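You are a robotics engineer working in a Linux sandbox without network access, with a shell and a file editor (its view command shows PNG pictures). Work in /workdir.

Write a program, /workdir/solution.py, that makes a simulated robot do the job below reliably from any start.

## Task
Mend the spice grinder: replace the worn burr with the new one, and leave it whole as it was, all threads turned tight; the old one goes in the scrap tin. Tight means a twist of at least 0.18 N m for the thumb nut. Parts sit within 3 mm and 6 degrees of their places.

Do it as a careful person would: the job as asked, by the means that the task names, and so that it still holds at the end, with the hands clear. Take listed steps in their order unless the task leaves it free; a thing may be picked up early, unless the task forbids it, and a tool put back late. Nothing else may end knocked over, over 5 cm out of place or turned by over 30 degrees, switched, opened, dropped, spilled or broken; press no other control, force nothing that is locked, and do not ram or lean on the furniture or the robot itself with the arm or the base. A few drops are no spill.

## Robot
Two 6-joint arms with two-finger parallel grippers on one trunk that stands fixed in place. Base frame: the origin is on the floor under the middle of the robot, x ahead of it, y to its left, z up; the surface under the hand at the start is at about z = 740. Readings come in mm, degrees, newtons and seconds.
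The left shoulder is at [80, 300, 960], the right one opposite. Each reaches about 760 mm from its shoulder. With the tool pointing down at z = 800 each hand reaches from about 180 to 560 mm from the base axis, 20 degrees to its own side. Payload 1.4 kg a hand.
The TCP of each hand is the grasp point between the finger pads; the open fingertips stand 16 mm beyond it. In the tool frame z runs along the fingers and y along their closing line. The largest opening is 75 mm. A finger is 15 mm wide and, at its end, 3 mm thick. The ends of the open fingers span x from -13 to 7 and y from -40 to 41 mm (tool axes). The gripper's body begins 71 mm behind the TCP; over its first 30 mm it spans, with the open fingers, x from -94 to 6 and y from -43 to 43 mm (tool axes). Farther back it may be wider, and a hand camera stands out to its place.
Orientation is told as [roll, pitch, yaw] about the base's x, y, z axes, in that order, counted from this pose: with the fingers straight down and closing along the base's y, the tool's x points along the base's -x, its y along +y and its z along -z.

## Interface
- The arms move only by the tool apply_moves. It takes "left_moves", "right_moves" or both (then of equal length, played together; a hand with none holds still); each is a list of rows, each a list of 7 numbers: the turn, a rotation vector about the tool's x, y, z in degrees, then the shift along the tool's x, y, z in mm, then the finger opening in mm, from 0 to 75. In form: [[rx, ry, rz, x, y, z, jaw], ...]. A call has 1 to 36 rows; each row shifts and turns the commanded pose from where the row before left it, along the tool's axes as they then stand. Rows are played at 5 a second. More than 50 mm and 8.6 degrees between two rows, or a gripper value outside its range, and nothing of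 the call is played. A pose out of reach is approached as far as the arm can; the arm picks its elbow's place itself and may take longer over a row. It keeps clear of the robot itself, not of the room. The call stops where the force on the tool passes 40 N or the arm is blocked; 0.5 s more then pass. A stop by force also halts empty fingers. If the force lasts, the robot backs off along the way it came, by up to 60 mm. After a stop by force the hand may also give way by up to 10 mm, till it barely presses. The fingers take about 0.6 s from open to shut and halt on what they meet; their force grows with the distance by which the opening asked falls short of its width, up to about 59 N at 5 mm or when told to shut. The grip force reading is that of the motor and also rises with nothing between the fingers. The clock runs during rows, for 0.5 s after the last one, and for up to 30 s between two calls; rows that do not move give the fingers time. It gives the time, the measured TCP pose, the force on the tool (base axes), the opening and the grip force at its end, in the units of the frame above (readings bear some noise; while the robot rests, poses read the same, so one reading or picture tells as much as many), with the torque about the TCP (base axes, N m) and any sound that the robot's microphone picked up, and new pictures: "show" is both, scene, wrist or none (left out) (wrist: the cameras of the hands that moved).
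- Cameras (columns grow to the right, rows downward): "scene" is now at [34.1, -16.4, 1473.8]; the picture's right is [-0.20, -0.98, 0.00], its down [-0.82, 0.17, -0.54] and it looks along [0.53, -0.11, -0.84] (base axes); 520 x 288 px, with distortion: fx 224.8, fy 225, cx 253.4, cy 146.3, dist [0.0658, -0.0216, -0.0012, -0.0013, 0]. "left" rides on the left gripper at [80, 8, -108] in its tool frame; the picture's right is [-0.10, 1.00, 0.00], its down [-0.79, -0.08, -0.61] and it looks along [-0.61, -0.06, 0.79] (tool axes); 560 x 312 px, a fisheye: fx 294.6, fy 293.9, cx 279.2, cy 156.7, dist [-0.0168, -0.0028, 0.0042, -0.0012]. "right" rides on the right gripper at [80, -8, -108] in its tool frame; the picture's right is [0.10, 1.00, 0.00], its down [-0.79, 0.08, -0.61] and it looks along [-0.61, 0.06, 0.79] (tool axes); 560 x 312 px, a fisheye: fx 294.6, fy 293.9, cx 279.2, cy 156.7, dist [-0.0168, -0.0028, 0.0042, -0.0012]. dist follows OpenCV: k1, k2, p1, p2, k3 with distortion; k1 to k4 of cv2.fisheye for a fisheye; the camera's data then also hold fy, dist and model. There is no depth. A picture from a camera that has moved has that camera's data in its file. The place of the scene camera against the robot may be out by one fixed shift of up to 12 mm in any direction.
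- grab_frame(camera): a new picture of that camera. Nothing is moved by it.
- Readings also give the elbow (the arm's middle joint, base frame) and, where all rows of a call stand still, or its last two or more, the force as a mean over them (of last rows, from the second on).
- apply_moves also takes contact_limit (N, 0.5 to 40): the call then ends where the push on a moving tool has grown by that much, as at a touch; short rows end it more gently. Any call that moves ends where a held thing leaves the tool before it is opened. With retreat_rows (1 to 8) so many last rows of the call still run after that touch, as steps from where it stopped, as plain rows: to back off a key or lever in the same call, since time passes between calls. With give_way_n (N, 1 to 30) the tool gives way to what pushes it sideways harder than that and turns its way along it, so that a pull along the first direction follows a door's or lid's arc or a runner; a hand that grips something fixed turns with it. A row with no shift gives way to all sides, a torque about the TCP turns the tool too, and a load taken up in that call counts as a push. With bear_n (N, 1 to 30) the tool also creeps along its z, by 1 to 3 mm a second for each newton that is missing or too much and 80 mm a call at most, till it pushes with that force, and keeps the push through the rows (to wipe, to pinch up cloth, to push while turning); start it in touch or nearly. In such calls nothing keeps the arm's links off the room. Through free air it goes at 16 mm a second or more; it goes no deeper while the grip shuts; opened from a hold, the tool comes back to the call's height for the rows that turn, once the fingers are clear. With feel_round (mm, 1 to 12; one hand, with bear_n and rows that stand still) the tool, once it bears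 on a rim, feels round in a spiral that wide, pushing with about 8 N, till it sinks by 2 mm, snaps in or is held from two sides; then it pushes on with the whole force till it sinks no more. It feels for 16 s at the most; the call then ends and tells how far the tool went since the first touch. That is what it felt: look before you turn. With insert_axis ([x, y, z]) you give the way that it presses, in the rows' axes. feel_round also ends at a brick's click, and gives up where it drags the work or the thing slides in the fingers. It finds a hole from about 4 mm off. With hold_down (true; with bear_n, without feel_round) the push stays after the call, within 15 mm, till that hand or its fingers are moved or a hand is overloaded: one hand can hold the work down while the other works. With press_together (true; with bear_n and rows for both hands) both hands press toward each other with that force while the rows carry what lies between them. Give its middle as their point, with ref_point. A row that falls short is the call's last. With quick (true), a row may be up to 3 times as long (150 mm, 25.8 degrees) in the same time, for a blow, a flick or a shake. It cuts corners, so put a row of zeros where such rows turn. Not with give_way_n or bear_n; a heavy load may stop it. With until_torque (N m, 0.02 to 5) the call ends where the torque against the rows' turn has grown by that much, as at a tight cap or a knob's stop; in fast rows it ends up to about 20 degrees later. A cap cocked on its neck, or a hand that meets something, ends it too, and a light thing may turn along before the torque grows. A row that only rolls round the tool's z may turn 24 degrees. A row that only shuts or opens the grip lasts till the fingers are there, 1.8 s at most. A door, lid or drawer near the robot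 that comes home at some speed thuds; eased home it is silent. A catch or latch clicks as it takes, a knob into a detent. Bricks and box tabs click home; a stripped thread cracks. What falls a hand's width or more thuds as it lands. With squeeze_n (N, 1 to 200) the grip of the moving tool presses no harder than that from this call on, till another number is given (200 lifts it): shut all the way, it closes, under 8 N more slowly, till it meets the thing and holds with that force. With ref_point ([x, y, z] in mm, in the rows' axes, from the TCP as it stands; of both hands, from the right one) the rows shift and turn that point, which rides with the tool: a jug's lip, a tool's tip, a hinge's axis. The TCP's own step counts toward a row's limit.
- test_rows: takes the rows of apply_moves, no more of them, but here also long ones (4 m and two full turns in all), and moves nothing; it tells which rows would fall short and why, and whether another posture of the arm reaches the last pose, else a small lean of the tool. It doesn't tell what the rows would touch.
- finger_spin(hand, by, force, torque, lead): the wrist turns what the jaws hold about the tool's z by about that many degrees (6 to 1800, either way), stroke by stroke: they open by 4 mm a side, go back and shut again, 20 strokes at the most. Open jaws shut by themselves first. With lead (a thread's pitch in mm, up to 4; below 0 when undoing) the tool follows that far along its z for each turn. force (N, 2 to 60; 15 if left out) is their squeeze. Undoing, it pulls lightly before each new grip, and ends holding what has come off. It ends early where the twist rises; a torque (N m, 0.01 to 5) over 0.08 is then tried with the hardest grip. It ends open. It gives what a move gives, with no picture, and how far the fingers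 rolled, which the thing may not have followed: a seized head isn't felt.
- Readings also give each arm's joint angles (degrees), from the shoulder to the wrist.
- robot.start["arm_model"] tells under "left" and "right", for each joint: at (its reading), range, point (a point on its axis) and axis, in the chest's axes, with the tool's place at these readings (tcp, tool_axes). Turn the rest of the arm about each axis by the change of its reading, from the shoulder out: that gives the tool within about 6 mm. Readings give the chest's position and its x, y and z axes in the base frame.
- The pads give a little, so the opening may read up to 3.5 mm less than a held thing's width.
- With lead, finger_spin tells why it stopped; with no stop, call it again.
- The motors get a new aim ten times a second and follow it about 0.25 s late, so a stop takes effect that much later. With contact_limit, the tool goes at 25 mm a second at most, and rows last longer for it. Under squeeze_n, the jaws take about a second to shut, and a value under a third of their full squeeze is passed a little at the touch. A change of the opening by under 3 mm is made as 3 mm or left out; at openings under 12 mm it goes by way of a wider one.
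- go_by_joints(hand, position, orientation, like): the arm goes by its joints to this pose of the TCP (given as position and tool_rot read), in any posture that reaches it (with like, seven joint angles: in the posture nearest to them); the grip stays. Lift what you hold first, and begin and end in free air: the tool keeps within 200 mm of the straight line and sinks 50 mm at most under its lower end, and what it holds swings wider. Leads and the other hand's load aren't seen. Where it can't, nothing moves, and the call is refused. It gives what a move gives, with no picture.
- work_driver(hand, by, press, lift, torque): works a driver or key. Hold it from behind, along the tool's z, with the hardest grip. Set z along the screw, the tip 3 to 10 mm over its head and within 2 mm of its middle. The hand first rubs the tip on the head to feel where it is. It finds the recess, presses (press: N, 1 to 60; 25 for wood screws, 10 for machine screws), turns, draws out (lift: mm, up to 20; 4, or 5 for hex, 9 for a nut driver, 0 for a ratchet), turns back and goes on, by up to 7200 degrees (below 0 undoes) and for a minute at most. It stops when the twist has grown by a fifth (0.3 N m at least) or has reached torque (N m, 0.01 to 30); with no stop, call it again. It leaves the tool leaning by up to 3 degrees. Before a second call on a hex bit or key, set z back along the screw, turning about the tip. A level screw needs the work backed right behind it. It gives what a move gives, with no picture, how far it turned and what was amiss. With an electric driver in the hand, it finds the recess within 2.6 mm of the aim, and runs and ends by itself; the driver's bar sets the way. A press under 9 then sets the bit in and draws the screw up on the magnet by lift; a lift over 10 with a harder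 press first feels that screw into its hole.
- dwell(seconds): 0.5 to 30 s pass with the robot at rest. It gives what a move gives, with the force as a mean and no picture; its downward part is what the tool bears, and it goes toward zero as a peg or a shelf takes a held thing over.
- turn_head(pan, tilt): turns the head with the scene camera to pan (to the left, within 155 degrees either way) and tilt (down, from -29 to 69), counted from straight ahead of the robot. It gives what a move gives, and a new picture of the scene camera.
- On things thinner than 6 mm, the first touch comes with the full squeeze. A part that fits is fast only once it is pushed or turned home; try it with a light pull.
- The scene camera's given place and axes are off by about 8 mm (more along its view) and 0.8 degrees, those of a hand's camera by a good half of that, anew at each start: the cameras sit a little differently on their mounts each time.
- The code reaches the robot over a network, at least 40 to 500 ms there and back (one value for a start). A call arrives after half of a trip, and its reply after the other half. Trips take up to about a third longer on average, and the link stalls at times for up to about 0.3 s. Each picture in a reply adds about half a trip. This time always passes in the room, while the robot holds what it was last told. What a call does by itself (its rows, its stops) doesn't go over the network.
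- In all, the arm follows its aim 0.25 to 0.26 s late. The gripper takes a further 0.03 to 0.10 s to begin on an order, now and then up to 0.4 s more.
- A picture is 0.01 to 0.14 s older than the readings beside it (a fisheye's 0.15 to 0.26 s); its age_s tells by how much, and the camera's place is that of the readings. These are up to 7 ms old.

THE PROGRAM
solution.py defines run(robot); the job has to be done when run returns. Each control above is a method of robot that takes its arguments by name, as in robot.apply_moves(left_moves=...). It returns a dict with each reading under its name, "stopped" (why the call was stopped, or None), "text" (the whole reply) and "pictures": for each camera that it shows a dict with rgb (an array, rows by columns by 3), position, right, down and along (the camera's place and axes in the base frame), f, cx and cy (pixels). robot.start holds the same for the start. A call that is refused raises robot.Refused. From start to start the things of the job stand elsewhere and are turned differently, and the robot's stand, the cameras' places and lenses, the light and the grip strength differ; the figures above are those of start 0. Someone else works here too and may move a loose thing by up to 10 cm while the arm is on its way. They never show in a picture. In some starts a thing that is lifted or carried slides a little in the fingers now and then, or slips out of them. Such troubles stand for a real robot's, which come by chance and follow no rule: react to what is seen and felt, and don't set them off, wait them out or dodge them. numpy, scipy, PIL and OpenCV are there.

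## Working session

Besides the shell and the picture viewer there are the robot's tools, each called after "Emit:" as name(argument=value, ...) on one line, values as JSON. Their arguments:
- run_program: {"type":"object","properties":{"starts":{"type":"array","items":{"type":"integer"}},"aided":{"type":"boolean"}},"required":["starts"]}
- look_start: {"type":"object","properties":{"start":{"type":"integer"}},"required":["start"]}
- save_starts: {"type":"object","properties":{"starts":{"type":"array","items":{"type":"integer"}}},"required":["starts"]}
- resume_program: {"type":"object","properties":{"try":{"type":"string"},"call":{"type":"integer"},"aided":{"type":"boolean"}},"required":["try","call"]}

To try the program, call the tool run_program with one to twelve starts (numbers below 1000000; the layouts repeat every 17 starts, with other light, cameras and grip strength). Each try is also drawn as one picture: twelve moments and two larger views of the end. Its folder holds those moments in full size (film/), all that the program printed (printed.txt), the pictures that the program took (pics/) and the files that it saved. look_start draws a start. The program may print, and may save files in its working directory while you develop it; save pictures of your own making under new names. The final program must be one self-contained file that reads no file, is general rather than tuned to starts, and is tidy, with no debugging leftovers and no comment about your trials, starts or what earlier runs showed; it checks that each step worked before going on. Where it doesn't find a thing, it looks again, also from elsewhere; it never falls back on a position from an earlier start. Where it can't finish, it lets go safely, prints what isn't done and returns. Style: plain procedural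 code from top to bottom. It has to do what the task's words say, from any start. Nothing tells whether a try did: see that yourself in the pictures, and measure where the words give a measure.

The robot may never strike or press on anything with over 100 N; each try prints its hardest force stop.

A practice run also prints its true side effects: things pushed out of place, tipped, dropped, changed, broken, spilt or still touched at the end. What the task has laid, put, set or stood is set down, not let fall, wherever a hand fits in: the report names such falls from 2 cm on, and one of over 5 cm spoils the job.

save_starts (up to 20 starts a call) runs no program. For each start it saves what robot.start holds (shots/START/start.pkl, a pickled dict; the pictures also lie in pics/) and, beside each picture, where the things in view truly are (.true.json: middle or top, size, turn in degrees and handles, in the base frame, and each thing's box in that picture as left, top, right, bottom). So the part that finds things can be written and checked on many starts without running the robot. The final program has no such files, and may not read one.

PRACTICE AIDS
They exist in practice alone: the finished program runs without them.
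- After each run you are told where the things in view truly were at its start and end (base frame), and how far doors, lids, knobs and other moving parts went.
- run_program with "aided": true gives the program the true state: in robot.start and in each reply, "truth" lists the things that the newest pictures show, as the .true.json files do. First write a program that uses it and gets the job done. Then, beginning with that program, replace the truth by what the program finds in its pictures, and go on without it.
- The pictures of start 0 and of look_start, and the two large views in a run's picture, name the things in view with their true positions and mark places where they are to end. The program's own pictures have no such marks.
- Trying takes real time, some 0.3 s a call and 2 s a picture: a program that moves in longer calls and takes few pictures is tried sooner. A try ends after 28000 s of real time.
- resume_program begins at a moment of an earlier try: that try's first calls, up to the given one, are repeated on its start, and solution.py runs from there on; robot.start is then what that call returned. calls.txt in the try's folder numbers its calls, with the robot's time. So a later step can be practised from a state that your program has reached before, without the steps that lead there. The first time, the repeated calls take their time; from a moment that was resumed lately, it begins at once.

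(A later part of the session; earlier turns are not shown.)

View /workdir/start0/pics/000_scene.png

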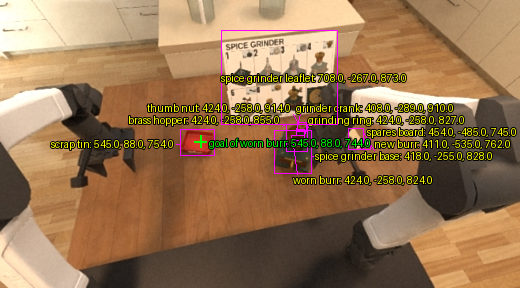

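```bash
cd /workdir; grep -v "settle\|travel" runs/013_start0/log.txt | cut -c1-210 | sed -n 20,230p
```

```text
107.0 undo 2 w 24.9 34.1 F None T [-0.1, 0.21, -0.07]  base [418, -255, 828] y-116 t0 | nut [424, -258, 916] y-12 t0
120.4 undo 3 w 25.2 33.4 F None T [-0.11, 0.15, -0.04]  base [418, -255, 828] y-116 t0 | nut [424, -258, 916] y143 t0
133.7 undo 4 w 24.9 33.3 F None T [-0.09, 0.23, -0.07]  base [418, -255, 828] y-116 t0 | nut [424, -258, 917] y-62 t0
  grinder 18 0.84 [-0.12  0.64  0.39  0.07 -0.08  0.02]
  nut 0.66 [-0.05 -0.14  1.99  0.06 -0.01 -0.  ]
147.7 undo 5 w 24.6 34.5 F None T [-0.19, 0.33, -0.1]  base [418, -255, 828] y-116 t0 | nut [423, -258, 917] y93 t0
161.2 undo 6 w 24.6 35.1 F None T [-0.21, 0.22, -0.06]  base [418, -255, 828] y-116 t0 | nut [424, -258, 917] y-113 t0
174.7 undo 7 w 24.6 34.5 F None T [-0.18, 0.08, -0.07]  base [418, -255, 828] y-116 t0 | nut [424, -258, 918] y40 t0
188.0 undo 8 w 24.9 34.8 F None T [-0.09, 0.15, -0.06]  base [418, -255, 828] y-116 t0 | nut [424, -258, 918] y-166 t0
  grinder 19 0.84 [-0.29  0.74  0.38  0.07 -0.01  0.01]
  nut 0.7 [ 0.1  -0.02  3.72  0.04  0.05 -0.01]
202.2 undo 9 w 24.9 33.8 F None T [-0.08, 0.13, -0.06]  base [418, -255, 828] y-116 t0 | nut [424, -258, 919] y-12 t0
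215.4 undo 10 w 24.9 34.9 F None T [-0.11, 0.16, -0.07]  base [418, -255, 828] y-116 t0 | nut [424, -258, 919] y142 t0
229.1 undo 11 w 24.9 33.2 F None T [-0.09, 0.25, -0.09]  base [418, -255, 828] y-116 t0 | nut [424, -258, 920] y-62 t0
242.4 undo 12 w 24.6 34.6 F None T [-0.2, 0.26, -0.08]  base [418, -255, 828] y-116 t0 | nut [424, -258, 920] y93 t0
  grinder 20 0.85 [-0.4   0.79  0.15  0.07 -0.    0.02]
  nut 0.73 [ 0.04  0.01  5.48  0.08  0.01 -0.  ]
256.2 undo 13 w 24.6 34.5 F None T [-0.18, 0.24, -0.09]  base [418, -255, 828] y-116 t0 | nut [424, -258, 920] y-113 t0
  grinder 21 0.78 [-1.19  1.32  0.12  0.17  0.08  0.14]
  nut 0.7 [ 0.02  0.03  5.79 -0.01  0.02  0.  ]
273.3 undo 14 w 24.6 34.7 F None T [-0.08, -0.01, -0.06]  base [418, -255, 828] y-116 t0 | nut [423, -258, 921] y43 t1
  grinder 22 0.79 [ 0.45 -0.58 -0.12  0.   -0.07  0.03]
  nut 0.49 [-1.28  0.21 12.88 -0.17 -0.16 -0.  ]
  grip 23 0.72 [-0.14  0.06  0.24 -0.05  0.26  0.02] w 24.6
  spot [343.16 -94.28 740.  ] 60.386491135460936
  grip 24 0.78 [-0.09  0.03  0.2  -0.04  0.11  0.03] w 24.6
287.8 down w 24.6 34.0 F [0.34, -0.5, 2.57] T [-0.03, 0.02, -0.06]  base [418, -255, 828] y-116 t0 | nut [347, -98, 749] y-3 t0
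  part nut 25 0.74 [ 0.98  0.77  0.    0.02 -0.01 -0.02] [0.59 0.54 0.57 0.47 0.47 1.98]
===== off crank t 291.2 view 25 bias [-0.27 -0.44  0.04 -0.22  0.13  0.12]
CHECKPOINT off_crank call 138
  grinder 26 0.77 [-0.2  -1.32  0.07 -0.03 -0.01  0.01]
  grinder 27 0.78 [-0.31  0.53  0.21  0.07  0.02  0.02]
303.7 gripped w 21.6 35.0 F [-0.8, -0.25, 3.2] T [0.01, -0.03, 0.01]  base [418, -255, 828] y-116 t0 | crank [408, -289, 908] y-116 t4
  lift [-0.24  0.23 -1.13 -0.2   0.41  0.05]
  lift [-0.66 -0.37 -3.23  0.04  0.52 -0.04]
  lift [-1.56  1.4  -3.97 -0.27  0.97  0.33]
  grip 28 0.71 [-0.83  0.66 -0.2  -1.85  0.09  2.59] w 21.6
  spot [441.62 -61.54 740.  ] 56.46534669315209
  grip 29 0.88 [-0.43  0.2   0.31 -0.63 -0.12  0.12] w 21.6
320.0 down w 21.6 35.2 F [-0.5, -0.42, 2.67] T [-0.01, 0.11, -0.03]  base [418, -255, 828] y-116 t0 | crank [460, -96, 758] y-58 t1
  part crank 30 0.92 [ 0.76 -0.14 -0.16  0.01 -0.04  0.79] [0.6  0.39 0.54 0.41 0.45 0.53]
===== off hopper t 323.4 view 30 bias [-0.02 -0.1  -0.58  0.37  0.25  0.32]
CHECKPOINT off_hopper call 158
  grinder 31 0.81 [ 0.19  0.65 -0.22  0.15 -0.04  0.1 ]
  grinder 32 0.8 [ 0.08  2.13 -0.13  0.29 -0.01  0.12]
338.4 gripped w 18.8 34.8 F [-0.33, -0.25, -1.53] T [0.04, -0.05, -0.06]  base [418, -255, 828] y-116 t0 | hopper [423, -258, 855] y-116 t1
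  lift [-0.1  -1.19 -6.15 -0.37  0.28 -0.1 ]
  lift [-4.27 -1.09 -3.34 -0.37  0.99 -0.05]
  lift [-5.19 -0.97 -2.26 -0.06  1.54 -0.25]
  grip 33 0.77 [ 0.55  0.21  0.36 -0.07 -0.22  0.03] w 18.8
  spot [369.32  -1.3  740.  ] 45.94240904147341
  grip 34 0.76 [-0.01  0.02 -0.19 -0.04 -0.07 -0.03] w 18.8
357.4 down w 18.8 34.2 F [0.36, -1.04, 2.89] T [-0.03, 0.15, 0.1]  base [418, -255, 828] y-116 t0 | hopper [374, -7, 777] y-79 t1
  part hopper 35 0.65 [ 0.4  -0.14  0.63  0.55 -0.13 -0.02] [0.32 0.37 0.26 0.22 0.22 1.53]
===== off ring t 360.8 view 35 bias [-0.06 -0.29 -0.4   0.03  0.15  0.11]
CHECKPOINT off_ring call 181
  grinder 36 0.78 [ 0.35 -0.08  0.08  0.15  0.1  -0.05]
  grinder 37 0.76 [ 0.11  0.24  0.23  0.16  0.12 -0.08]
374.3 gripped w 44.5 35.8 F [-0.5, 0.33, 2.27] T [-0.08, 0.0, -0.06]  base [418, -255, 828] y-116 t0 | ring [423, -257, 827] y-116 t0
  lift [-6.22 -1.6  -7.27 -0.38  1.89 -0.16]
  lift [-1.78 -0.05 -2.79  0.11  0.95 -0.21]
  lift [-1.8  -1.39 -1.31 -0.3   0.19 -0.28]
  grip 38 0.58 [-0.6   0.14 -0.3  -0.1   0.68  0.08] w 44.5
  spot [ 339.86 -474.87  740.  ] 36.11305137298871
  grip 39 0.52 [ 0.28  0.04 -0.26  0.01  0.27 -0.03] w 44.5
392.3 down w 44.5 36.1 F [0.72, -0.02, 1.21] T [0.08, 0.11, 0.1]  base [418, -255, 828] y-116 t0 | ring [343, -474, 756] y-155 t2
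  part ring 40 0.46 [ 0.03  0.1  -1.13 -0.05  0.07  0.17] [0.46 0.26 0.25 0.38 0.38 1.93]
===== off burr t 395.6 view 40 bias [-0.03 -0.44 -0.46  1.08  0.15  0.11]
CHECKPOINT off_burr call 201
  grinder 41 0.79 [0.19 1.4  0.43 0.09 0.14 0.03]
  grinder 42 0.75 [ 0.5  -1.11  0.42  0.01 -0.03 -0.34]
407.5 gripped w 31.9 33.8 F [0.39, 1.1, 2.83] T [-0.04, 0.1, -0.06]  base [418, -255, 828] y-116 t0 | worn burr [423, -258, 824] y-117 t0
  lift [ 0.1  -0.99 -1.46 -0.02  0.02 -0.15]
  lift [-0.55  0.69 -0.41  0.04 -0.27 -0.04]
  lift [-2.73 -1.5  -0.84  0.04  0.53 -0.01]
  grip 43 0.83 [-0.79  0.07 -0.61 -0.06 -0.13  0.04] w 31.9
  tin 45 0 [539.53  83.63 768.5 ]
  grip 44 0.79 [ 0.02  0.03  0.02 -0.07 -0.03  0.04] w 31.9
428.7 in tin w 31.9 34.3 F [0.8, 0.1, 2.19] T [-0.05, 0.09, 0.08]  base [418, -255, 828] y-116 t0 | worn burr [547, 81, 757] y-85 t0
===== new burr t 432.9 view 46 bias [-0.33 -0.04 -1.12  0.63  0.16  0.01]
CHECKPOINT new_burr call 224
  part new burr 49 0.63 [ 1.58 -0.11 -0.91  0.22 -0.26 -0.02] [0.28 0.24 0.2  0.79 0.77 0.99]
===== on new burr t 447.6 view 49 bias [-0.33 -0.36 -0.38  0.37 -0.01  0.05]
CHECKPOINT on_new_burr call 230
  part new burr 50 0.75 [-0.6  -1.85  0.37 -0.11 -0.01  0.05] [0.64 0.39 0.31 0.47 0.47 1.97]
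  part new burr 51 0.64 [-0.35 -0.44 -0.21 -0.14 -0.14 -0.41] [0.71 0.41 0.21 0.46 0.46 1.96]
  part new burr 52 0.67 [ 0.17 -0.47  0.09 -0.   -0.02 -0.11] [0.58 0.35 0.17 0.45 0.44 1.  ]
457.3 gripped w 31.9 34.2 F [-2.75, 2.24, 2.42] T [0.03, 0.09, 0.05]  base [418, -255, 828] y-116 t0 | new burr [411, -535, 762] y-35 t0
  grip 53 0.59 [ 0.03  0.14  0.09 -0.02 -0.11  0.04] w 31.9
  grip 54 0.64 [ 0.03  0.1   0.05 -0.03  0.09  0.05] w 31.9
  grip 55 0.74 [ 0.09 -0.08 -0.08 -0.01  0.09  0.03] w 31.9
  grinder 55 0.72 [ 0.68  0.53  0.24  0.02 -0.09  0.02]
  hover [-3.43  1.51 15.3   0.14  0.07  1.5 ]
  grip 56 0.73 [ 0.09 -0.03 -0.17  0.02  0.06 -0.  ] w 31.9
  grinder 56 0.81 [ 0.81 -0.75  0.62  0.02 -0.11 -0.04]
  hover [ 0.5   0.15  1.92  0.4  -0.24 -0.02]
  down 96.0 [-0.42 -0.8  -0.7  -0.37  0.06 -0.33]
478.9 down w 31.9 33.6 F [0.32, -0.65, 2.22] T [0.03, 0.08, -0.06]  base [418, -255, 828] y-116 t0 | new burr [423, -260, 919] y6 t1
  down 74.0 [ 0.15 -0.12  0.95 -0.15 -0.11 -0.02]
481.6 down w 31.9 34.0 F [0.32, 0.33, 2.36] T [0.0, 0.06, -0.03]  base [418, -255, 828] y-116 t0 | new burr [423, -259, 899] y6 t1
  down 3.5 [ 0.41 -0.07 -1.55 -0.17 -0.02 -0.02]
486.8 down w 31.9 33.9 F [0.54, 1.1, 2.49] T [-0.02, 0.07, -0.07]  base [418, -255, 828] y-116 t0 | new burr [423, -259, 826] y7 t1
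  grinder 60 0.75 [ 0.93 -0.3   0.44  0.1   0.1  -0.06]
490.5 fitted w 45.9 0.0 F [-0.55, 0.62, -3.37] T [0.02, -0.06, -0.04]  base [418, -255, 828] y-116 t0 | new burr [423, -259, 824] y6 t0 | ring [343, -474, 755] y-155 t0 | hopper [373, -7, 777] y-79 t0 | crank [
===== on ring t 490.5 view 60 bias [-0.22 -0.43 -0.34  0.67  0.05 -0.03]
CHECKPOINT on_ring call 265
  part ring 61 0.46 [ 0.73  0.96 -0.2  -0.28 -0.35  0.11] [0.46 0.27 0.27 0.37 0.35 1.9 ]
  part ring 62 0.37 [1.12 1.05 0.16 0.34 0.72 0.64] [0.43 0.24 0.19 0.34 0.32 1.93]
  part ring 63 0.49 [-0.44 -0.89 -0.25  0.21  0.33  0.12] [0.4  0.23 0.16 0.32 0.29 0.99]
510.4 gripped w 44.5 34.0 F [2.27, -1.45, -1.62] T [0.03, 0.11, 0.05]  base [418, -255, 828] y-116 t0 | ring [343, -473, 755] y-155 t0
  grip 64 0.44 [-0.05  0.32  0.16 -0.1   0.18  0.06] w 44.5
  grip 65 0.55 [ 0.72 -0.11 -0.55  0.1   0.1  -0.11] w 44.5
  grip 66 0.62 [-0.04 -0.04 -0.19  0.01 -0.17 -0.05] w 44.5
  grinder 66 0.72 [ 0.72  1.18  0.25  0.17 -0.18 -0.02]
  hover [-3.16  1.25 11.21  0.14  0.16  0.71]
  grip 67 0.62 [ 0.01  0.01  0.08 -0.03  0.16 -0.  ] w 44.5
  grinder 67 0.78 [ 0.62  0.4  -0.04  0.06 -0.12 -0.03]
  hover [ 0.27 -0.04 -1.2  -0.32  0.26 -0.31]
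  down 96.0 [ 0.58  0.17 -0.66 -0.02 -0.    0.14]
531.4 down w 44.5 33.9 F [0.27, 0.82, 1.21] T [-0.01, 0.1, 0.01]  base [418, -255, 828] y-116 t0 | ring [423, -257, 922] y-116 t1
  down 74.0 [ 1.49 -1.05 -0.22 -0.11 -0.21 -0.38]
534.2 down w 44.5 33.8 F [0.39, 0.04, 0.87] T [-0.04, 0.12, 0.05]  base [418, -255, 828] y-116 t0 | ring [424, -258, 900] y-117 t1
  down -1.0 [ 0.75  1.11  1.76 -0.03 -0.41  0.18]
539.6 down w 44.5 33.6 F [-0.96, -0.43, 2.94] T [-0.06, 0.11, -0.07]  base [418, -255, 828] y-116 t0 | ring [424, -259, 827] y-117 t1
  grinder 71 0.72 [ 1.32  1.47  0.12  0.15 -0.32  0.24]
543.2 fitted w 58.5 0.1 F [-0.56, -0.97, -2.97] T [0.01, 0.01, -0.04]  base [418, -255, 828] y-116 t0 | new burr [423, -259, 824] y6 t0 | ring [424, -259, 827] y-117 t0 | hopper [373, -7, 777] y-79 t0 | crank [
===== on hopper t 543.2 view 71 bias [-0.15 -0.48 -0.32  0.04  0.07 -0.17]
CHECKPOINT on_hopper call 306
  part hopper 72 0.67 [-0.15 -1.16 -0.73  0.04 -0.04 -0.1 ] [0.33 0.36 0.27 0.22 0.21 1.54]
  part hopper 73 0.58 [ 1.18 -1.13  0.11 -0.07 -0.11  0.25] [0.24 0.28 0.2  0.18 0.17 1.55]
  part hopper 74 0.66 [-2.01  2.54  0.    0.26  0.04 -0.02] [0.2  0.22 0.17 0.16 0.16 0.92]
560.6 gripped w 18.8 34.2 F [2.97, 1.74, -0.44] T [-0.07, 0.09, 0.01]  base [418, -255, 828] y-116 t0 | hopper [374, -8, 777] y-79 t0
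  grip 75 0.69 [ 1.47  0.15 -0.29  0.17  0.27 -0.11] w 18.8
  grip 76 0.75 [ 0.01 -0.05  0.03  0.03 -0.02 -0.02] w 18.8
  grip 77 0.81 [ 0.05  0.05  0.18 -0.06  0.08  0.01] w 18.8
  grinder 77 0.74 [ 0.53 -0.78  0.03 -0.03 -0.07  0.02]
  hover [-2.78 -4.81 13.37 -0.22  0.52 -1.32]
  grip 78 0.79 [ 0.01 -0.   -0.01 -0.02  0.02 -0.01] w 18.8
  grinder 78 0.8 [ 0.52 -0.65  0.18 -0.06 -0.07 -0.03]
  hover [ 0.3  -1.25  0.23  0.2  -0.02 -0.06]
  grip 79 0.8 [ 0.01 -0.   -0.01 -0.01  0.01 -0.02] w 18.8
  grinder 79 0.82 [ 0.14  0.45  0.1   0.03 -0.02 -0.  ]
  hover [ 0.22 -0.81  0.3  -0.03 -0.04 -0.08]
  grip 80 0.8 [-0.02 -0.01  0.02  0.01 -0.02 -0.02] w 18.8
  grinder 80 0.86 [ 0.32 -0.09  0.12  0.04 -0.03  0.04]
  hover [ 0.04  0.53  0.17 -0.03 -0.06 -0.07]
  down 90.0 [-0.85 -0.01 -0.32  0.02  0.15 -0.02]
585.1 down w 18.8 34.0 F [0.94, 0.22, -0.05] T [-0.01, 0.07, -0.06]  base [418, -255, 828] y-116 t0 | hopper [422, -258, 945] y-116 t0
  down 68.0 [-0.65  0.43  0.57  0.05 -0.05 -0.02]
587.9 down w 18.8 34.0 F [0.22, 0.04, 0.37] T [0.0, 0.08, -0.03]  base [418, -255, 828] y-116 t0 | hopper [423, -258, 924] y-116 t0
  down -1.0 [ 0.67  0.47  1.28  0.05 -0.05 -0.02]
593.0 down w 18.8 33.7 F [0.36, 0.04, 0.37] T [0.0, 0.12, -0.06]  base [418, -255, 828] y-116 t0 | hopper [424, -258, 855] y-116 t0
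  grinder 84 0.8 [ 0.22 -0.24 -0.13  0.08  0.16 -0.01]
596.6 fitted w 32.8 0.0 F [-0.87, 0.19, -3.01] T [0.0, -0.06, -0.03]  base [418, -255, 828] y-116 t0 | new burr [423, -259, 824] y6 t0 | ring [424, -259, 827] y-117 t0 | hopper [424, -258, 855] y-116 t0 | crank
===== on crank t 596.6 view 84 bias [-0.56 -0.25 -0.35  0.18  0.12 -0.25]
CHECKPOINT on_crank call 349
  part crank 85 0.92 [-0.98  0.81 -0.4  -0.03 -0.1  -0.08] [0.57 0.4  0.52 0.41 0.45 0.53]
  part crank 86 0.92 [ 0.26 -0.29 -0.15  0.03  0.06 -0.13] [0.56 0.38 0.43 0.38 0.43 0.55]
  part crank 87 0.91 [-0.47  0.76  0.16 -0.04  0.03 -0.01] [0.5  0.37 0.35 0.35 0.4  0.51]
616.9 gripped w 21.0 30.5 F [3.2, 1.65, -0.39] T [-0.02, -0.05, -0.02]  base [418, -255, 828] y-116 t0 | crank [460, -96, 758] y-59 t0
  grip 88 0.92 [-0.21  0.14  0.19 -0.25  0.07  0.18] w 21.0
  grip 89 0.92 [-0.11  0.04  0.13 -0.12  0.16 -0.05] w 21.0
  grip 90 0.79 [-0.01 -0.04  0.   -0.07  0.15  0.  ] w 21.0
  grinder 90 0.72 [ 0.62 -1.67  0.24 -0.   -0.2  -0.01]
  hover [ 1.62  0.25 14.67  0.57 -0.35 -0.31]
  grip 91 0.8 [ 0.01 -0.02 -0.01 -0.04  0.05 -0.04] w 21.0
  grinder 91 0.71 [ 0.32  0.17  0.28  0.06 -0.08 -0.02]
  hover [ 1.65 -0.29  2.94  0.29 -0.52  0.32]
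  grip 92 0.88 [ 0.05  0.05 -0.04  0.    0.07 -0.03] w 21.0
  grinder 92 0.76 [-0.02  0.25  0.22  0.01  0.09 -0.05]
  hover [-0.58 -0.26 -0.23 -0.03  0.27  0.11]
  down 16.0 [ 0.11 -0.04  2.83  0.04 -0.29  0.04]
644.7 down w 21.0 30.1 F [0.08, -0.32, 1.42] T [0.04, 0.08, 0.06]  base [418, -255, 828] y-116 t0 | crank [408, -289, 929] y-116 t1
  down -6.0 [-0.19 -0.34  2.87  0.08 -0.42 -0.02]
647.2 down w 21.0 30.6 F [0.47, -0.14, 1.61] T [0.01, 0.07, 0.04]  base [418, -255, 828] y-116 t0 | crank [408, -289, 912] y-116 t1
  down -1.0 [ 0.39  0.29  2.82  0.14 -0.54 -0.07]
649.0 down w 21.0 30.5 F [-3.65, -1.59, -0.8] T [0.06, 0.02, 0.0]  base [418, -255, 828] y-116 t0 | crank [408, -289, 912] y-116 t1
  grinder 96 0.65 [ 0.24  4.48  0.02  1.81  0.2  -3.71]
652.5 fitted w 36.1 0.0 F [-0.05, -0.62, -3.01] T [0.02, 0.0, 0.04]  base [418, -255, 828] y-116 t0 | new burr [423, -259, 824] y6 t0 | ring [424, -259, 827] y-117 t0 | hopper [424, -258, 855] y-116 t0 | crank 
===== on nut t 652.5 view 96 bias [-0.63 -0.48 -0.51  0.23  0.06 -0.24]
CHECKPOINT on_nut call 397
  part nut 97 0.74 [ 0.   -0.35 -0.3   0.04 -0.04  0.02] [0.61 0.56 0.61 0.47 0.47 1.98]
  part nut 98 0.69 [ 0.12 -0.82  0.33 -0.    0.06  0.02] [0.59 0.53 0.49 0.46 0.45 1.98]
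  part nut 99 0.72 [ 0.3  -0.83 -0.1   0.07 -0.02 -0.01] [0.51 0.46 0.36 0.45 0.45 1.  ]
666.4 gripped w 24.9 31.4 F [-0.79, 0.34, 2.29] T [-0.03, -0.01, 0.01]  base [418, -255, 828] y-116 t0 | nut [346, -96, 749] y-4 t0
  grip 100 0.76 [-0.19 -0.16 -0.15  0.04  0.11 -0.03] w 24.9
  grip 101 0.81 [-0.04  0.08  0.05  0.    0.15 -0.  ] w 24.9
  grip 102 0.64 [ 0.    0.01  0.11 -0.02  0.09  0.01] w 24.9
  grinder 102 0.68 [ 0.41 -0.07  0.16  0.09 -0.13  0.18]
  hover [ 0.84 -2.84 10.91 -0.57 -0.87 -0.34]
  grip 103 0.65 [ 0.    0.06  0.04 -0.06  0.12  0.02] w 24.9
  grinder 103 0.73 [0.1  1.41 0.05 0.12 0.07 0.19]
  hover [ 2.01 -0.84  1.6  -0.16 -0.63  0.17]
  grip 104 0.68 [ 0.04  0.01  0.07 -0.02  0.1   0.02] w 24.9
  grinder 104 0.69 [ 0.49 -0.75 -0.1  -0.02  0.11  0.13]
  hover [-0.1   1.45  1.67 -0.11  0.1   0.07]
  grip 105 0.67 [ 0.05 -0.05 -0.05 -0.    0.1  -0.  ] w 24.9
  grinder 105 0.7 [ 0.28  1.29 -0.08  0.21  0.07  0.16]
  hover [-0.56  0.61  2.72  0.17 -0.32  0.42]
714.6 on stud w 24.9 31.1 F [1.98, -1.05, 6.11] T [-0.1, -0.06, 0.05]  base [418, -255, 828] y-116 t0 | nut [424, -258, 920] y41 t0
  grinder 106 0.74 [-0.17  0.99 -0.12  0.12  0.13  0.17]
  nut 0.65 [-0.56 -0.02  5.68 -0.03 -0.11 -0.  ]
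CHECKPOINT stud call 446
720.6 screw 0 w 24.6 31.1 F [-3.92, -3.17, -1.07] T [0.09, 0.08, 0.09]  base [418, -255, 828] y-116 t0 | nut [424, -258, 920] y-115 t0
  grinder 107 0.73 [ 0.69 -0.42  0.31  0.03  0.1   0.13]
  nut 0.62 [-0.74 -0.02  5.34  0.13 -0.19 -0.  ]
737.8 screw 1 w 24.9 17.0 F [-5.37, -2.75, 0.16] T [0.08, 0.12, 0.06]  base [418, -255, 828] y-116 t0 | nut [424, -258, 920] y91 t0
  grinder 108 0.73 [ 0.38 -0.67 -0.02  0.06  0.16  0.15]
  nut 0.68 [-0.75 -0.02  4.93  0.06 -0.12 -0.  ]
752.6 screw 2 w 24.9 15.7 F [-5.59, -2.77, -0.07] T [0.08, 0.11, 0.04]  base [418, -255, 828] y-116 t0 | nut [424, -258, 919] y-63 t0
  grinder 109 0.74 [ 0.29 -0.44 -0.17  0.11  0.17  0.17]
```

View /workdir/runs/013_start0/film.png

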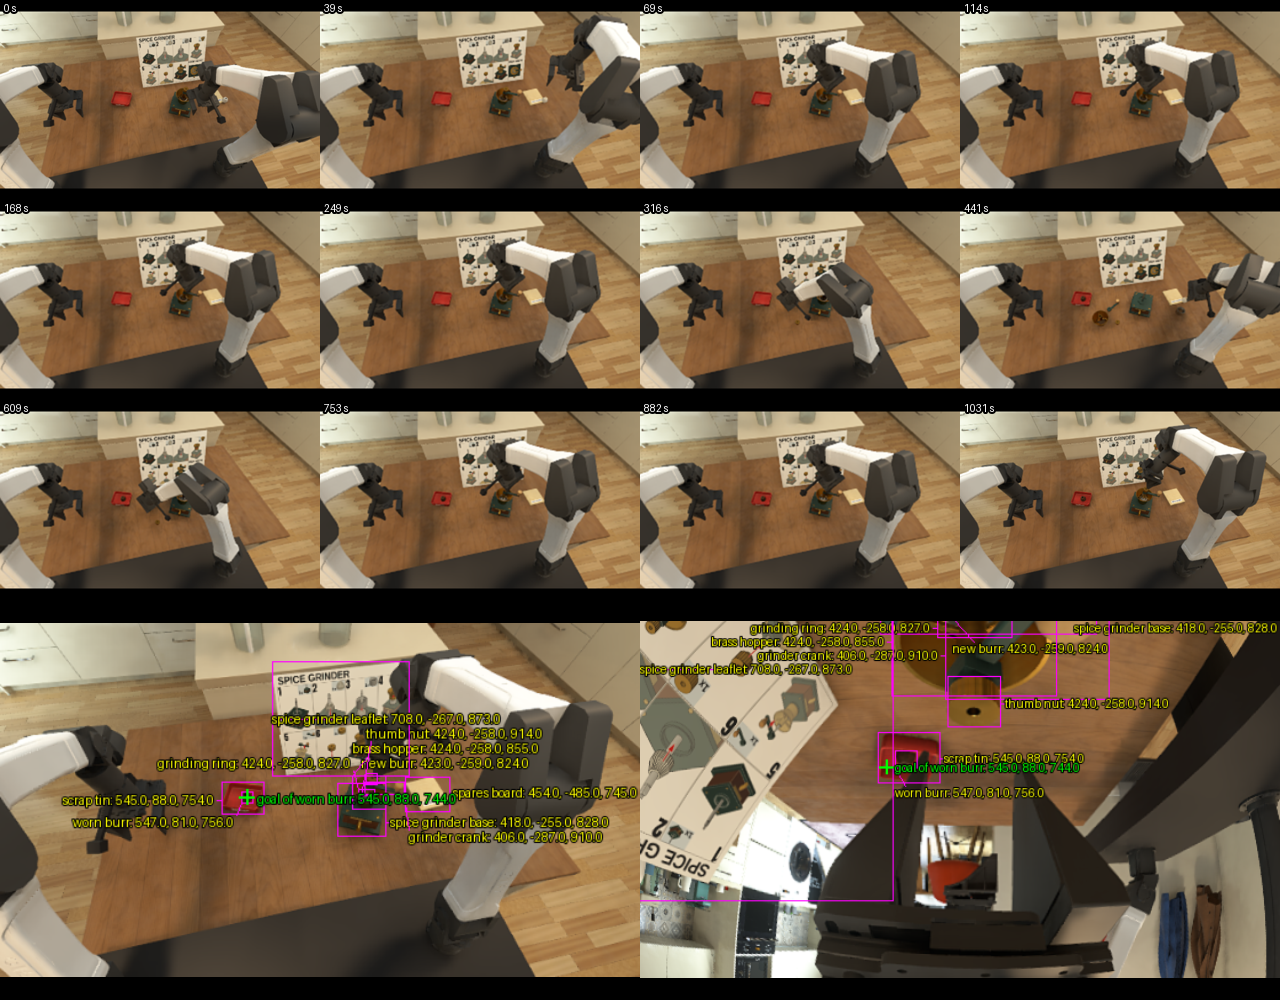

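```bash
cd /workdir; grep -v "settle\|travel\|grinder " runs/014_start0/log.txt | cut -c1-200 | sed 's/spice//; s/base \[418, -255, 828\]//'; echo; grep -A28 "===== on crank" runs/013_start4/log.txt | grep -v "travel" | cut -c1-170 | tail -16;  grep -A50 "===== on crank" runs/013_start4/log.txt | grep  "down" | cut -c1-170
```

```text
  nut 0.62 [-0.59 -0.05  0.76  0.04 -0.13  0.01]
902.8 begin w 39.2 0.0 F [-5.93, 1.17, -1.32] Tz -0.07 []  base [418.0, -255.0, 828.0] y-116.0 t0 | crank [408.0, -289.0, 909.0] y-117.0 t3 | b nut [424.0, -258.0, 915.0] y-12.0 t0
908.4 tighten 0 -50 w 25.2 21.4 F [3.48, -0.41, 1.74] Tz 0.09 []  base [418.0, -255.0, 828.0] y-116.0 t0 | crank [408.0, -289.0, 909.0] y-117.0 t2 | b nut [424.0, -258.0, 915.0] y-61.0 t0
911.8 tighten 0 -100 w 25.2 21.7 F [-4.66, -2.39, -0.01] Tz 0.09 []  base [418.0, -255.0, 828.0] y-116.0 t0 | crank [408.0, -289.0, 909.0] y-117.0 t2 | b nut [424.0, -258.0, 915.0] y-112.0 t0
922.0 tighten 1 -50 w 24.6 22.9 F [4.11, -1.22, 0.63] Tz 0.12 []  base [418.0, -255.0, 828.0] y-116.0 t0 | crank [408.0, -289.0, 909.0] y-117.0 t1 | b nut [424.0, -258.0, 915.0] y-162.0 t0
925.5 tighten 1 -100 w 24.6 23.1 F [-4.79, -2.26, -0.03] Tz 0.09 []  base [418.0, -255.0, 828.0] y-116.0 t0 | crank [408.0, -289.0, 910.0] y-117.0 t1 | b nut [424.0, -258.0, 915.0] y148.0 t0
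934.6 tighten 2 -15 w 25.2 22.5 F [4.27, -1.3, 1.24] Tz 0.12 []  base [418.0, -255.0, 828.0] y-116.0 t0 | crank [408.0, -289.0, 910.0] y-117.0 t1 | b nut [424.0, -258.0, 915.0] y133.0 t0
936.7 tighten 2 -30 w 24.9 22.4 F [4.52, -1.07, 1.32] Tz 0.1 []  base [418.0, -255.0, 828.0] y-116.0 t0 | crank [408.0, -289.0, 910.0] y-117.0 t1 | b nut [424.0, -258.0, 915.0] y118.0 t0
938.7 tighten 2 -45 w 24.9 22.4 F [4.74, -1.07, 1.43] Tz 0.08 []  base [418.0, -255.0, 828.0] y-116.0 t0 | crank [408.0, -289.0, 910.0] y-117.0 t1 | b nut [424.0, -258.0, 915.0] y103.0 t0
940.7 tighten 2 -60 w 24.9 22.0 F [4.43, -0.39, 1.26] Tz 0.09 []  base [418.0, -255.0, 828.0] y-116.0 t0 | crank [408.0, -289.0, 910.0] y-117.0 t0 | b nut [424.0, -258.0, 915.0] y89.0 t0
942.7 tighten 2 -75 w 24.9 22.0 F [3.74, 0.0, 1.5] Tz 0.13 []  base [418.0, -255.0, 828.0] y-116.0 t0 | crank [408.0, -289.0, 910.0] y-117.0 t0 | b nut [424.0, -258.0, 915.0] y74.0 t0
944.6 tighten 2 -90 w 24.9 22.5 F [-5.12, -1.98, 0.11] Tz 0.04 []  base [418.0, -255.0, 828.0] y-116.0 t0 | crank [408.0, -289.0, 910.0] y-117.0 t0 | b nut [424.0, -258.0, 915.0] y59.0 t0
946.7 tighten 2 -105 w 25.2 22.4 F [-5.45, -2.41, -0.13] Tz 0.16 []  base [418.0, -255.0, 828.0] y-116.0 t0 | crank [408.0, -289.0, 910.0] y-117.0 t0 | b nut [424.0, -258.0, 914.0] y45.0 t0
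948.7 tighten 2 -120 w 24.9 21.2 F [-5.34, -2.76, 0.09] Tz 0.23 []  base [418.0, -255.0, 828.0] y-116.0 t0 | crank [408.0, -288.0, 910.0] y-117.0 t0 | b nut [424.0, -258.0, 914.0] y37.0 t0
957.3 tight w 38.9 0.1 F [-0.25, 0.73, -2.8] Tz -0.03 []  base [418.0, -255.0, 828.0] y-116.0 t0 | crank [408.0, -288.0, 910.0] y-117.0 t0 | b nut [424.0, -258.0, 914.0] y37.0 t0
CHECKPOINT tight call 565
crank 0.9334547268846348 [ 0.04  0.02  0.11 -0.02  0.13 -0.91]
crank 0.9112398553725674 [ 0.05  0.05  0.07  0.03  0.14 -1.1 ]
970.1 knob w 22.1 9.5 F [0.24, -0.83, 2.08] Tz 0.05 []  base [418.0, -255.0, 828.0] y-116.0 t0 | crank [408.0, -288.0, 910.0] y-117.0 t0 | b nut [424.0, -258.0, 914.0] y37.0 t0
crank 0.8999544880941384 [ 0.06  0.02  0.06  0.01  0.1  -1.03]
972.2 turned w 22.1 9.4 F [-4.58, 1.18, -1.04] Tz -0.18 []  base [418.0, -255.0, 828.0] y-116.0 t0 | crank [408.0, -288.0, 910.0] y-117.0 t0 | b nut [424.0, -258.0, 914.0] y37.0 t0
crank 0.9152951195398603 [ 0.05  0.01  0.07  0.04  0.05 -0.9 ]
974.3 turned w 22.1 9.3 F [-5.23, 1.57, -1.61] Tz -0.15 []  base [418.0, -255.0, 828.0] y-116.0 t0 | crank [408.0, -289.0, 910.0] y-117.0 t0 | b nut [424.0, -258.0, 914.0] y37.0 t0
crank 0.8974401066502418 [ 0.06  0.01  0.03  0.11  0.04 -0.56]
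crank 0.9196832351632908 [ 0.08 -0.05  0.14  0.07  0.04 -0.53]
978.7 left w 45.1 0.1 F [-0.36, 1.07, -3.09] Tz -0.08 []  base [418.0, -255.0, 828.0] y-116.0 t0 | crank [409.0, -289.0, 910.0] y-117.0 t0 | b nut [424.0, -258.0, 914.0] y37.0 t0
1001.0 again -8 w 24.6 22.3 F [6.07, -1.17, 1.35] Tz 0.2 []  base [418.0, -255.0, 828.0] y-116.0 t0 | crank [408.0, -289.0, 910.0] y-117.0 t0 | b nut [424.0, -258.0, 914.0] y31.0 t0
1002.8 again -16 w 24.6 22.8 F [4.67, -1.31, 0.95] Tz 0.27 []  base [418.0, -255.0, 828.0] y-116.0 t0 | crank [408.0, -288.0, 910.0] y-117.0 t0 | b nut [424.0, -258.0, 914.0] y24.0 t0
1004.6 again -24 w 24.9 22.5 F [5.09, -1.69, 0.63] Tz 0.33 []  base [418.0, -255.0, 828.0] y-116.0 t0 | crank [408.0, -288.0, 910.0] y-118.0 t0 | b nut [424.0, -258.0, 914.0] y16.0 t0
1006.4 again -32 w 24.9 22.6 F [5.57, -1.54, 0.99] Tz 0.37 []  base [418.0, -255.0, 828.0] y-116.0 t0 | crank [408.0, -288.0, 910.0] y-118.0 t0 | b nut [424.0, -258.0, 914.0] y9.0 t0
1008.2 again -40 w 24.9 23.3 F [5.31, -1.48, 1.12] Tz 0.42 []  base [418.0, -255.0, 828.0] y-116.0 t0 | crank [408.0, -288.0, 910.0] y-119.0 t0 | b nut [424.0, -258.0, 914.0] y5.0 t0
1010.1 again -48 w 25.2 24.2 F [5.71, -1.17, 0.65] Tz 0.27 []  base [418.0, -255.0, 828.0] y-116.0 t0 | crank [407.0, -288.0, 910.0] y-119.0 t0 | b nut [424.0, -258.0, 914.0] y4.0 t0
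1011.9 again -56 w 24.9 23.1 F [4.14, -0.93, 0.93] Tz 0.28 []  base [418.0, -255.0, 828.0] y-116.0 t0 | crank [407.0, -288.0, 910.0] y-119.0 t0 | b nut [424.0, -258.0, 914.0] y4.0 t0
1013.7 again -64 w 24.6 21.9 F [5.95, -0.74, 0.66] Tz 0.31 []  base [418.0, -255.0, 828.0] y-116.0 t0 | crank [407.0, -288.0, 910.0] y-119.0 t0 | b nut [424.0, -258.0, 914.0] y4.0 t0
1017.5 end w 38.6 0.0 F [-0.53, -0.64, -3.09] Tz 0.03 []  base [418.0, -255.0, 828.0] y-116.0 t0 | crank [407.0, -288.0, 910.0] y-119.0 t0 | b nut [424.0, -258.0, 914.0] y4.0 t0

  hover [ 1.55  1.68  8.59  0.1   0.67 -0.18]
  settle 6 [ 1.22 -1.24  1.26 -0.13 -0.12  0.11]
  grip 95 0.71 [-0.51  0.33  0.81 -0.52 -0.07 -0.24] w 21.1
  grinder 95 0.71 [ 0.27 -2.14  0.6  -0.24 -0.11 -0.25]
  hover [ 1.97 -0.83  0.95  0.18 -0.19  0.59]
  settle 6 [-0.26  1.7   0.63  0.2  -0.09  0.09]
  grip 96 0.72 [-0.15  0.05  0.25 -0.13 -0.1  -0.05] w 21.1
  grinder 96 0.71 [ 0.16  1.79  0.97  0.01 -0.17 -0.15]
  hover [ 0.27 -1.47  0.1   0.28 -0.18  0.2 ]
  settle 6 [ 0.16  1.17  0.49  0.06  0.03 -0.16]
  grip 97 0.74 [-0.05 -0.03  0.11 -0.12  0.02 -0.01] w 21.1
  grinder 97 0.72 [ 0.29  0.59  0.53 -0.1  -0.12 -0.2 ]
  hover [-0.04  1.93  0.87  0.15  0.05 -0.09]
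  settle 6 [ 0.85 -0.18  1.29 -0.12 -0.13 -0.35]
  down 16.0 [ 0.15 -0.29  0.91 -0.13 -0.14  0.25]
736.5 down w 21.1 30.7 F [0.13, 0.38, 1.77] T [-0.02, 0.1, -0.04]  base [490, -269, 828] y-91 t0 | crank [495, -302, 928] y-90 t1
  down 16.0 [ 0.15 -0.29  0.91 -0.13 -0.14  0.25]
736.5 down w 21.1 30.7 F [0.13, 0.38, 1.77] T [-0.02, 0.1, -0.04]  base [490, -269, 828] y-91 t0 | crank [495, -302, 928] y-90 t1
  down -6.0 [ 2.51 -0.49 13.16  0.09 -0.75 -0.09]
739.1 down w 21.1 30.3 F [-0.19, 0.18, 9.48] T [-0.07, 0.07, 0.02]  base [490, -269, 828] y-91 t0 | crank [497, -302, 923] y-90 t2
  down -1.0 [ 2.19  1.82 12.98  0.16 -1.15  0.06]
741.5 down w 21.1 30.9 F [-0.53, -0.63, 10.05] T [-0.09, 0.1, 0.0]  base [490, -269, 828] y-91 t0 | crank [497, -302, 923] y-90 t2
```

```bash
cd /workdir; for s in 0 10 4 14; do echo == $s; grep "  down\|=====" runs/013_start$s/log.txt | cut -c1-90 | grep -A3 "= on"; done; python3 - <<'E'
import json,glob
for s in range(17):
    th={}
    for f in glob.glob('/workdir/shots/%d/pics/*.true.json'%s):
        for x in json.load(open(f))['things']:
            if 'centre' in x: th.setdefault(x['name'],x)
    print(s,' '.join('%s%s y%d t%d'%(n.split()[-1][:4],[int(v) for v in th[n]['centre']],th[n]['yaw'],th[n]['tilt']) for n in('thumb nut','scrap tin','spares board','new burr','spice grinder leaflet') if n in th))
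E
```

```text
== 0
===== on new burr t 447.6 view 49 bias [-0.33 -0.36 -0.38  0.37 -0.01  0.05]
  down 96.0 [-0.42 -0.8  -0.7  -0.37  0.06 -0.33]
  down 74.0 [ 0.15 -0.12  0.95 -0.15 -0.11 -0.02]
  down 3.5 [ 0.41 -0.07 -1.55 -0.17 -0.02 -0.02]
===== on ring t 490.5 view 60 bias [-0.22 -0.43 -0.34  0.67  0.05 -0.03]
  down 96.0 [ 0.58  0.17 -0.66 -0.02 -0.    0.14]
  down 74.0 [ 1.49 -1.05 -0.22 -0.11 -0.21 -0.38]
  down -1.0 [ 0.75  1.11  1.76 -0.03 -0.41  0.18]
===== on hopper t 543.2 view 71 bias [-0.15 -0.48 -0.32  0.04  0.07 -0.17]
  down 90.0 [-0.85 -0.01 -0.32  0.02  0.15 -0.02]
  down 68.0 [-0.65  0.43  0.57  0.05 -0.05 -0.02]
  down -1.0 [ 0.67  0.47  1.28  0.05 -0.05 -0.02]
===== on crank t 596.6 view 84 bias [-0.56 -0.25 -0.35  0.18  0.12 -0.25]
  down 16.0 [ 0.11 -0.04  2.83  0.04 -0.29  0.04]
  down -6.0 [-0.19 -0.34  2.87  0.08 -0.42 -0.02]
  down -1.0 [ 0.39  0.29  2.82  0.14 -0.54 -0.07]
===== on nut t 652.5 view 96 bias [-0.63 -0.48 -0.51  0.23  0.06 -0.24]
== 10
===== on new burr t 516.9 view 48 bias [ 0.09 -0.32 -0.48  0.29 -0.12 -0.07]
  down 96.0 [-0.82 -1.13  0.1  -0.25  0.05 -0.31]
  down 74.0 [-0.81 -0.8   0.34 -0.07 -0.12 -0.27]
  down 3.5 [-1.49 -0.49 -0.04 -0.1  -0.34  0.26]
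===== on ring t 611.1 view 61 bias [ 0.08 -0.28 -0.04 -0.1  -0.27 -0.12]
  down 96.0 [ 3.61  0.41  5.98  0.35 -0.67 -0.23]
  down 74.0 [ 3.54  1.71  5.47  0.2  -0.7   0.05]
  down -1.0 [ 1.32 -0.16  5.6  -0.09  0.06  0.12]
===== on hopper t 688.8 view 74 bias [ 0.21 -0.36 -0.38  0.43 -0.07 -0.13]
  down 90.0 [-0.54  1.3  -0.98  0.1   0.2  -0.03]
  down 68.0 [-0.1  -0.93 -0.93 -0.24  0.13 -0.23]
  down -1.0 [-0.47  0.08  1.29  0.12  0.1   0.07]
===== on crank t 767.1 view 87 bias [-0.05 -0.06 -0.71  0.48 -0.23 -0.2 ]
  down 16.0 [-0.23  0.03 -0.76  0.16 -0.04 -0.1 ]
  down -6.0 [ 0.11 -0.64  0.29 -0.   -0.16 -0.09]
  down -1.0 [ 0.12  1.52  1.21  0.03 -0.03  0.25]
===== on nut t 826.8 view 98 bias [-0.08 -0.2  -0.62  0.31  0.04 -0.09]
== 4
===== on new burr t 488.3 view 52 bias [-0.16 -0.9   0.91 -0.88  0.23 -0.1 ]
  down 96.0 [-0.23 -1.78 -1.33  0.3   0.11 -0.52]
  down 74.0 [-0.15  0.43 -0.45  0.22  0.01  0.01]
  down 3.5 [-1.41 -0.37 -0.04 -0.07  0.11 -0.07]
===== on ring t 564.4 view 65 bias [-0.16 -1.14  1.13 -0.66  0.11 -0.08]
  down 96.0 [ 0.07 -0.06  0.97  0.24 -0.06 -0.21]
  down 74.0 [-1.34  0.85 -0.55 -0.24 -0.17  0.41]
  down -1.0 [-0.36 -1.27  5.13  0.01 -0.46 -0.4 ]
===== on hopper t 620.3 view 77 bias [-0.18 -1.11  0.97 -0.69  0.22  0.29]
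  down 90.0 [-1.13 -1.29 -6.4  -0.33  1.01 -0.46]
  down 68.0 [-0.35 -0.9  -2.45 -0.25  0.41  0.38]
  down -1.0 [-0.48  1.11  0.76  0.03  0.22  0.03]
===== on crank t 667.6 view 88 bias [-0.13  0.12  1.41 -0.85  0.75  0.68]
  down 16.0 [ 0.15 -0.29  0.91 -0.13 -0.14  0.25]
  down -6.0 [ 2.51 -0.49 13.16  0.09 -0.75 -0.09]
  down -1.0 [ 2.19  1.82 12.98  0.16 -1.15  0.06]
== 14
0 nut[424, -258, 914] y-116 t0 tin[545, 88, 754] y-108 t0 boar[454, -485, 745] y-86 t0 burr[411, -535, 762] y-35 t0 leaf[708, -267, 873] y-91 t0
1 nut[476, -156, 914] y-82 t0 tin[585, 188, 754] y-88 t0 boar[450, -410, 745] y-90 t0 burr[415, -471, 758] y100 t27 leaf[670, -147, 873] y-86 t0
2 nut[542, -263, 914] y-121 t0 tin[569, 90, 754] y-85 t0 boar[521, -528, 745] y-55 t0 burr[534, -492, 762] y124 t0
3 nut[528, -193, 914] y-111 t0 tin[572, 143, 754] y-81 t0 boar[507, -487, 745] y-93 t0 burr[570, -520, 758] y38 t28
4 nut[496, -269, 914] y-91 t0 tin[575, 97, 754] y-120 t0 boar[478, -481, 745] y-85 t0 burr[438, -514, 762] y-134 t0
5 nut[480, -166, 914] y-109 t0 tin[565, 187, 754] y-110 t0 boar[467, -397, 745] y-117 t0 burr[449, -442, 762] y66 t0 leaf[726, -134, 873] y-99 t0
6 nut[460, -233, 914] y-95 t0 tin[565, 157, 754] y-97 t0 boar[526, -445, 745] y-57 t0 burr[491, -510, 759] y-104 t31
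7 nut[519, -196, 914] y-84 t0 tin[512, 74, 754] y-96 t0 boar[450, -460, 745] y-90 t0 burr[515, -443, 758] y-38 t27 leaf[748, -83, 873] y-95 t0
8 nut[483, -210, 914] y-125 t0 tin[636, 61, 754] y-97 t0 boar[550, -510, 745] y-90 t0 burr[600, -541, 762] y40 t0
9 nut[484, -157, 914] y-73 t0 tin[531, 204, 754] y-83 t0 boar[471, -379, 745] y-82 t0 burr[424, -426, 762] y46 t0
10 nut[438, -210, 914] y-142 t0 tin[576, 85, 754] y-97 t0 boar[506, -463, 745] y-89 t0 burr[550, -437, 762] y15 t0 leaf[791, -68, 873] y-102 t0
11 nut[456, -162, 914] y-66 t0 tin[532, 154, 754] y-89 t0 boar[450, -410, 745] y-90 t0 burr[494, -405, 762] y71 t0 leaf[746, -96, 873] y-80 t0
12 nut[387, -228, 914] y-85 t0 tin[574, 145, 754] y-79 t0 boar[458, -461, 745] y-87 t0 burr[478, -521, 758] y-25 t27
13 nut[493, -112, 914] y-121 t0 tin[549, 186, 754] y-92 t0 boar[473, -375, 745] y-58 t0 burr[514, -342, 762] y115 t0 leaf[730, -20, 873] y-93 t0
14 nut[499, -139, 914] y-121 t0 tin[629, 153, 754] y-106 t0 boar[575, -412, 745] y-97 t0 burr[559, -442, 762] y9 t0
15 nut[528, -272, 914] y-91 t0 tin[588, 76, 754] y-106 t0 boar[533, -476, 745] y-90 t0 burr[506, -516, 762] y64 t0
16 nut[484, -193, 914] y-127 t0 tin[670, 12, 754] y-89 t0 boar[574, -627, 745] y-81 t0 burr[583, -660, 762] y162 t0
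```

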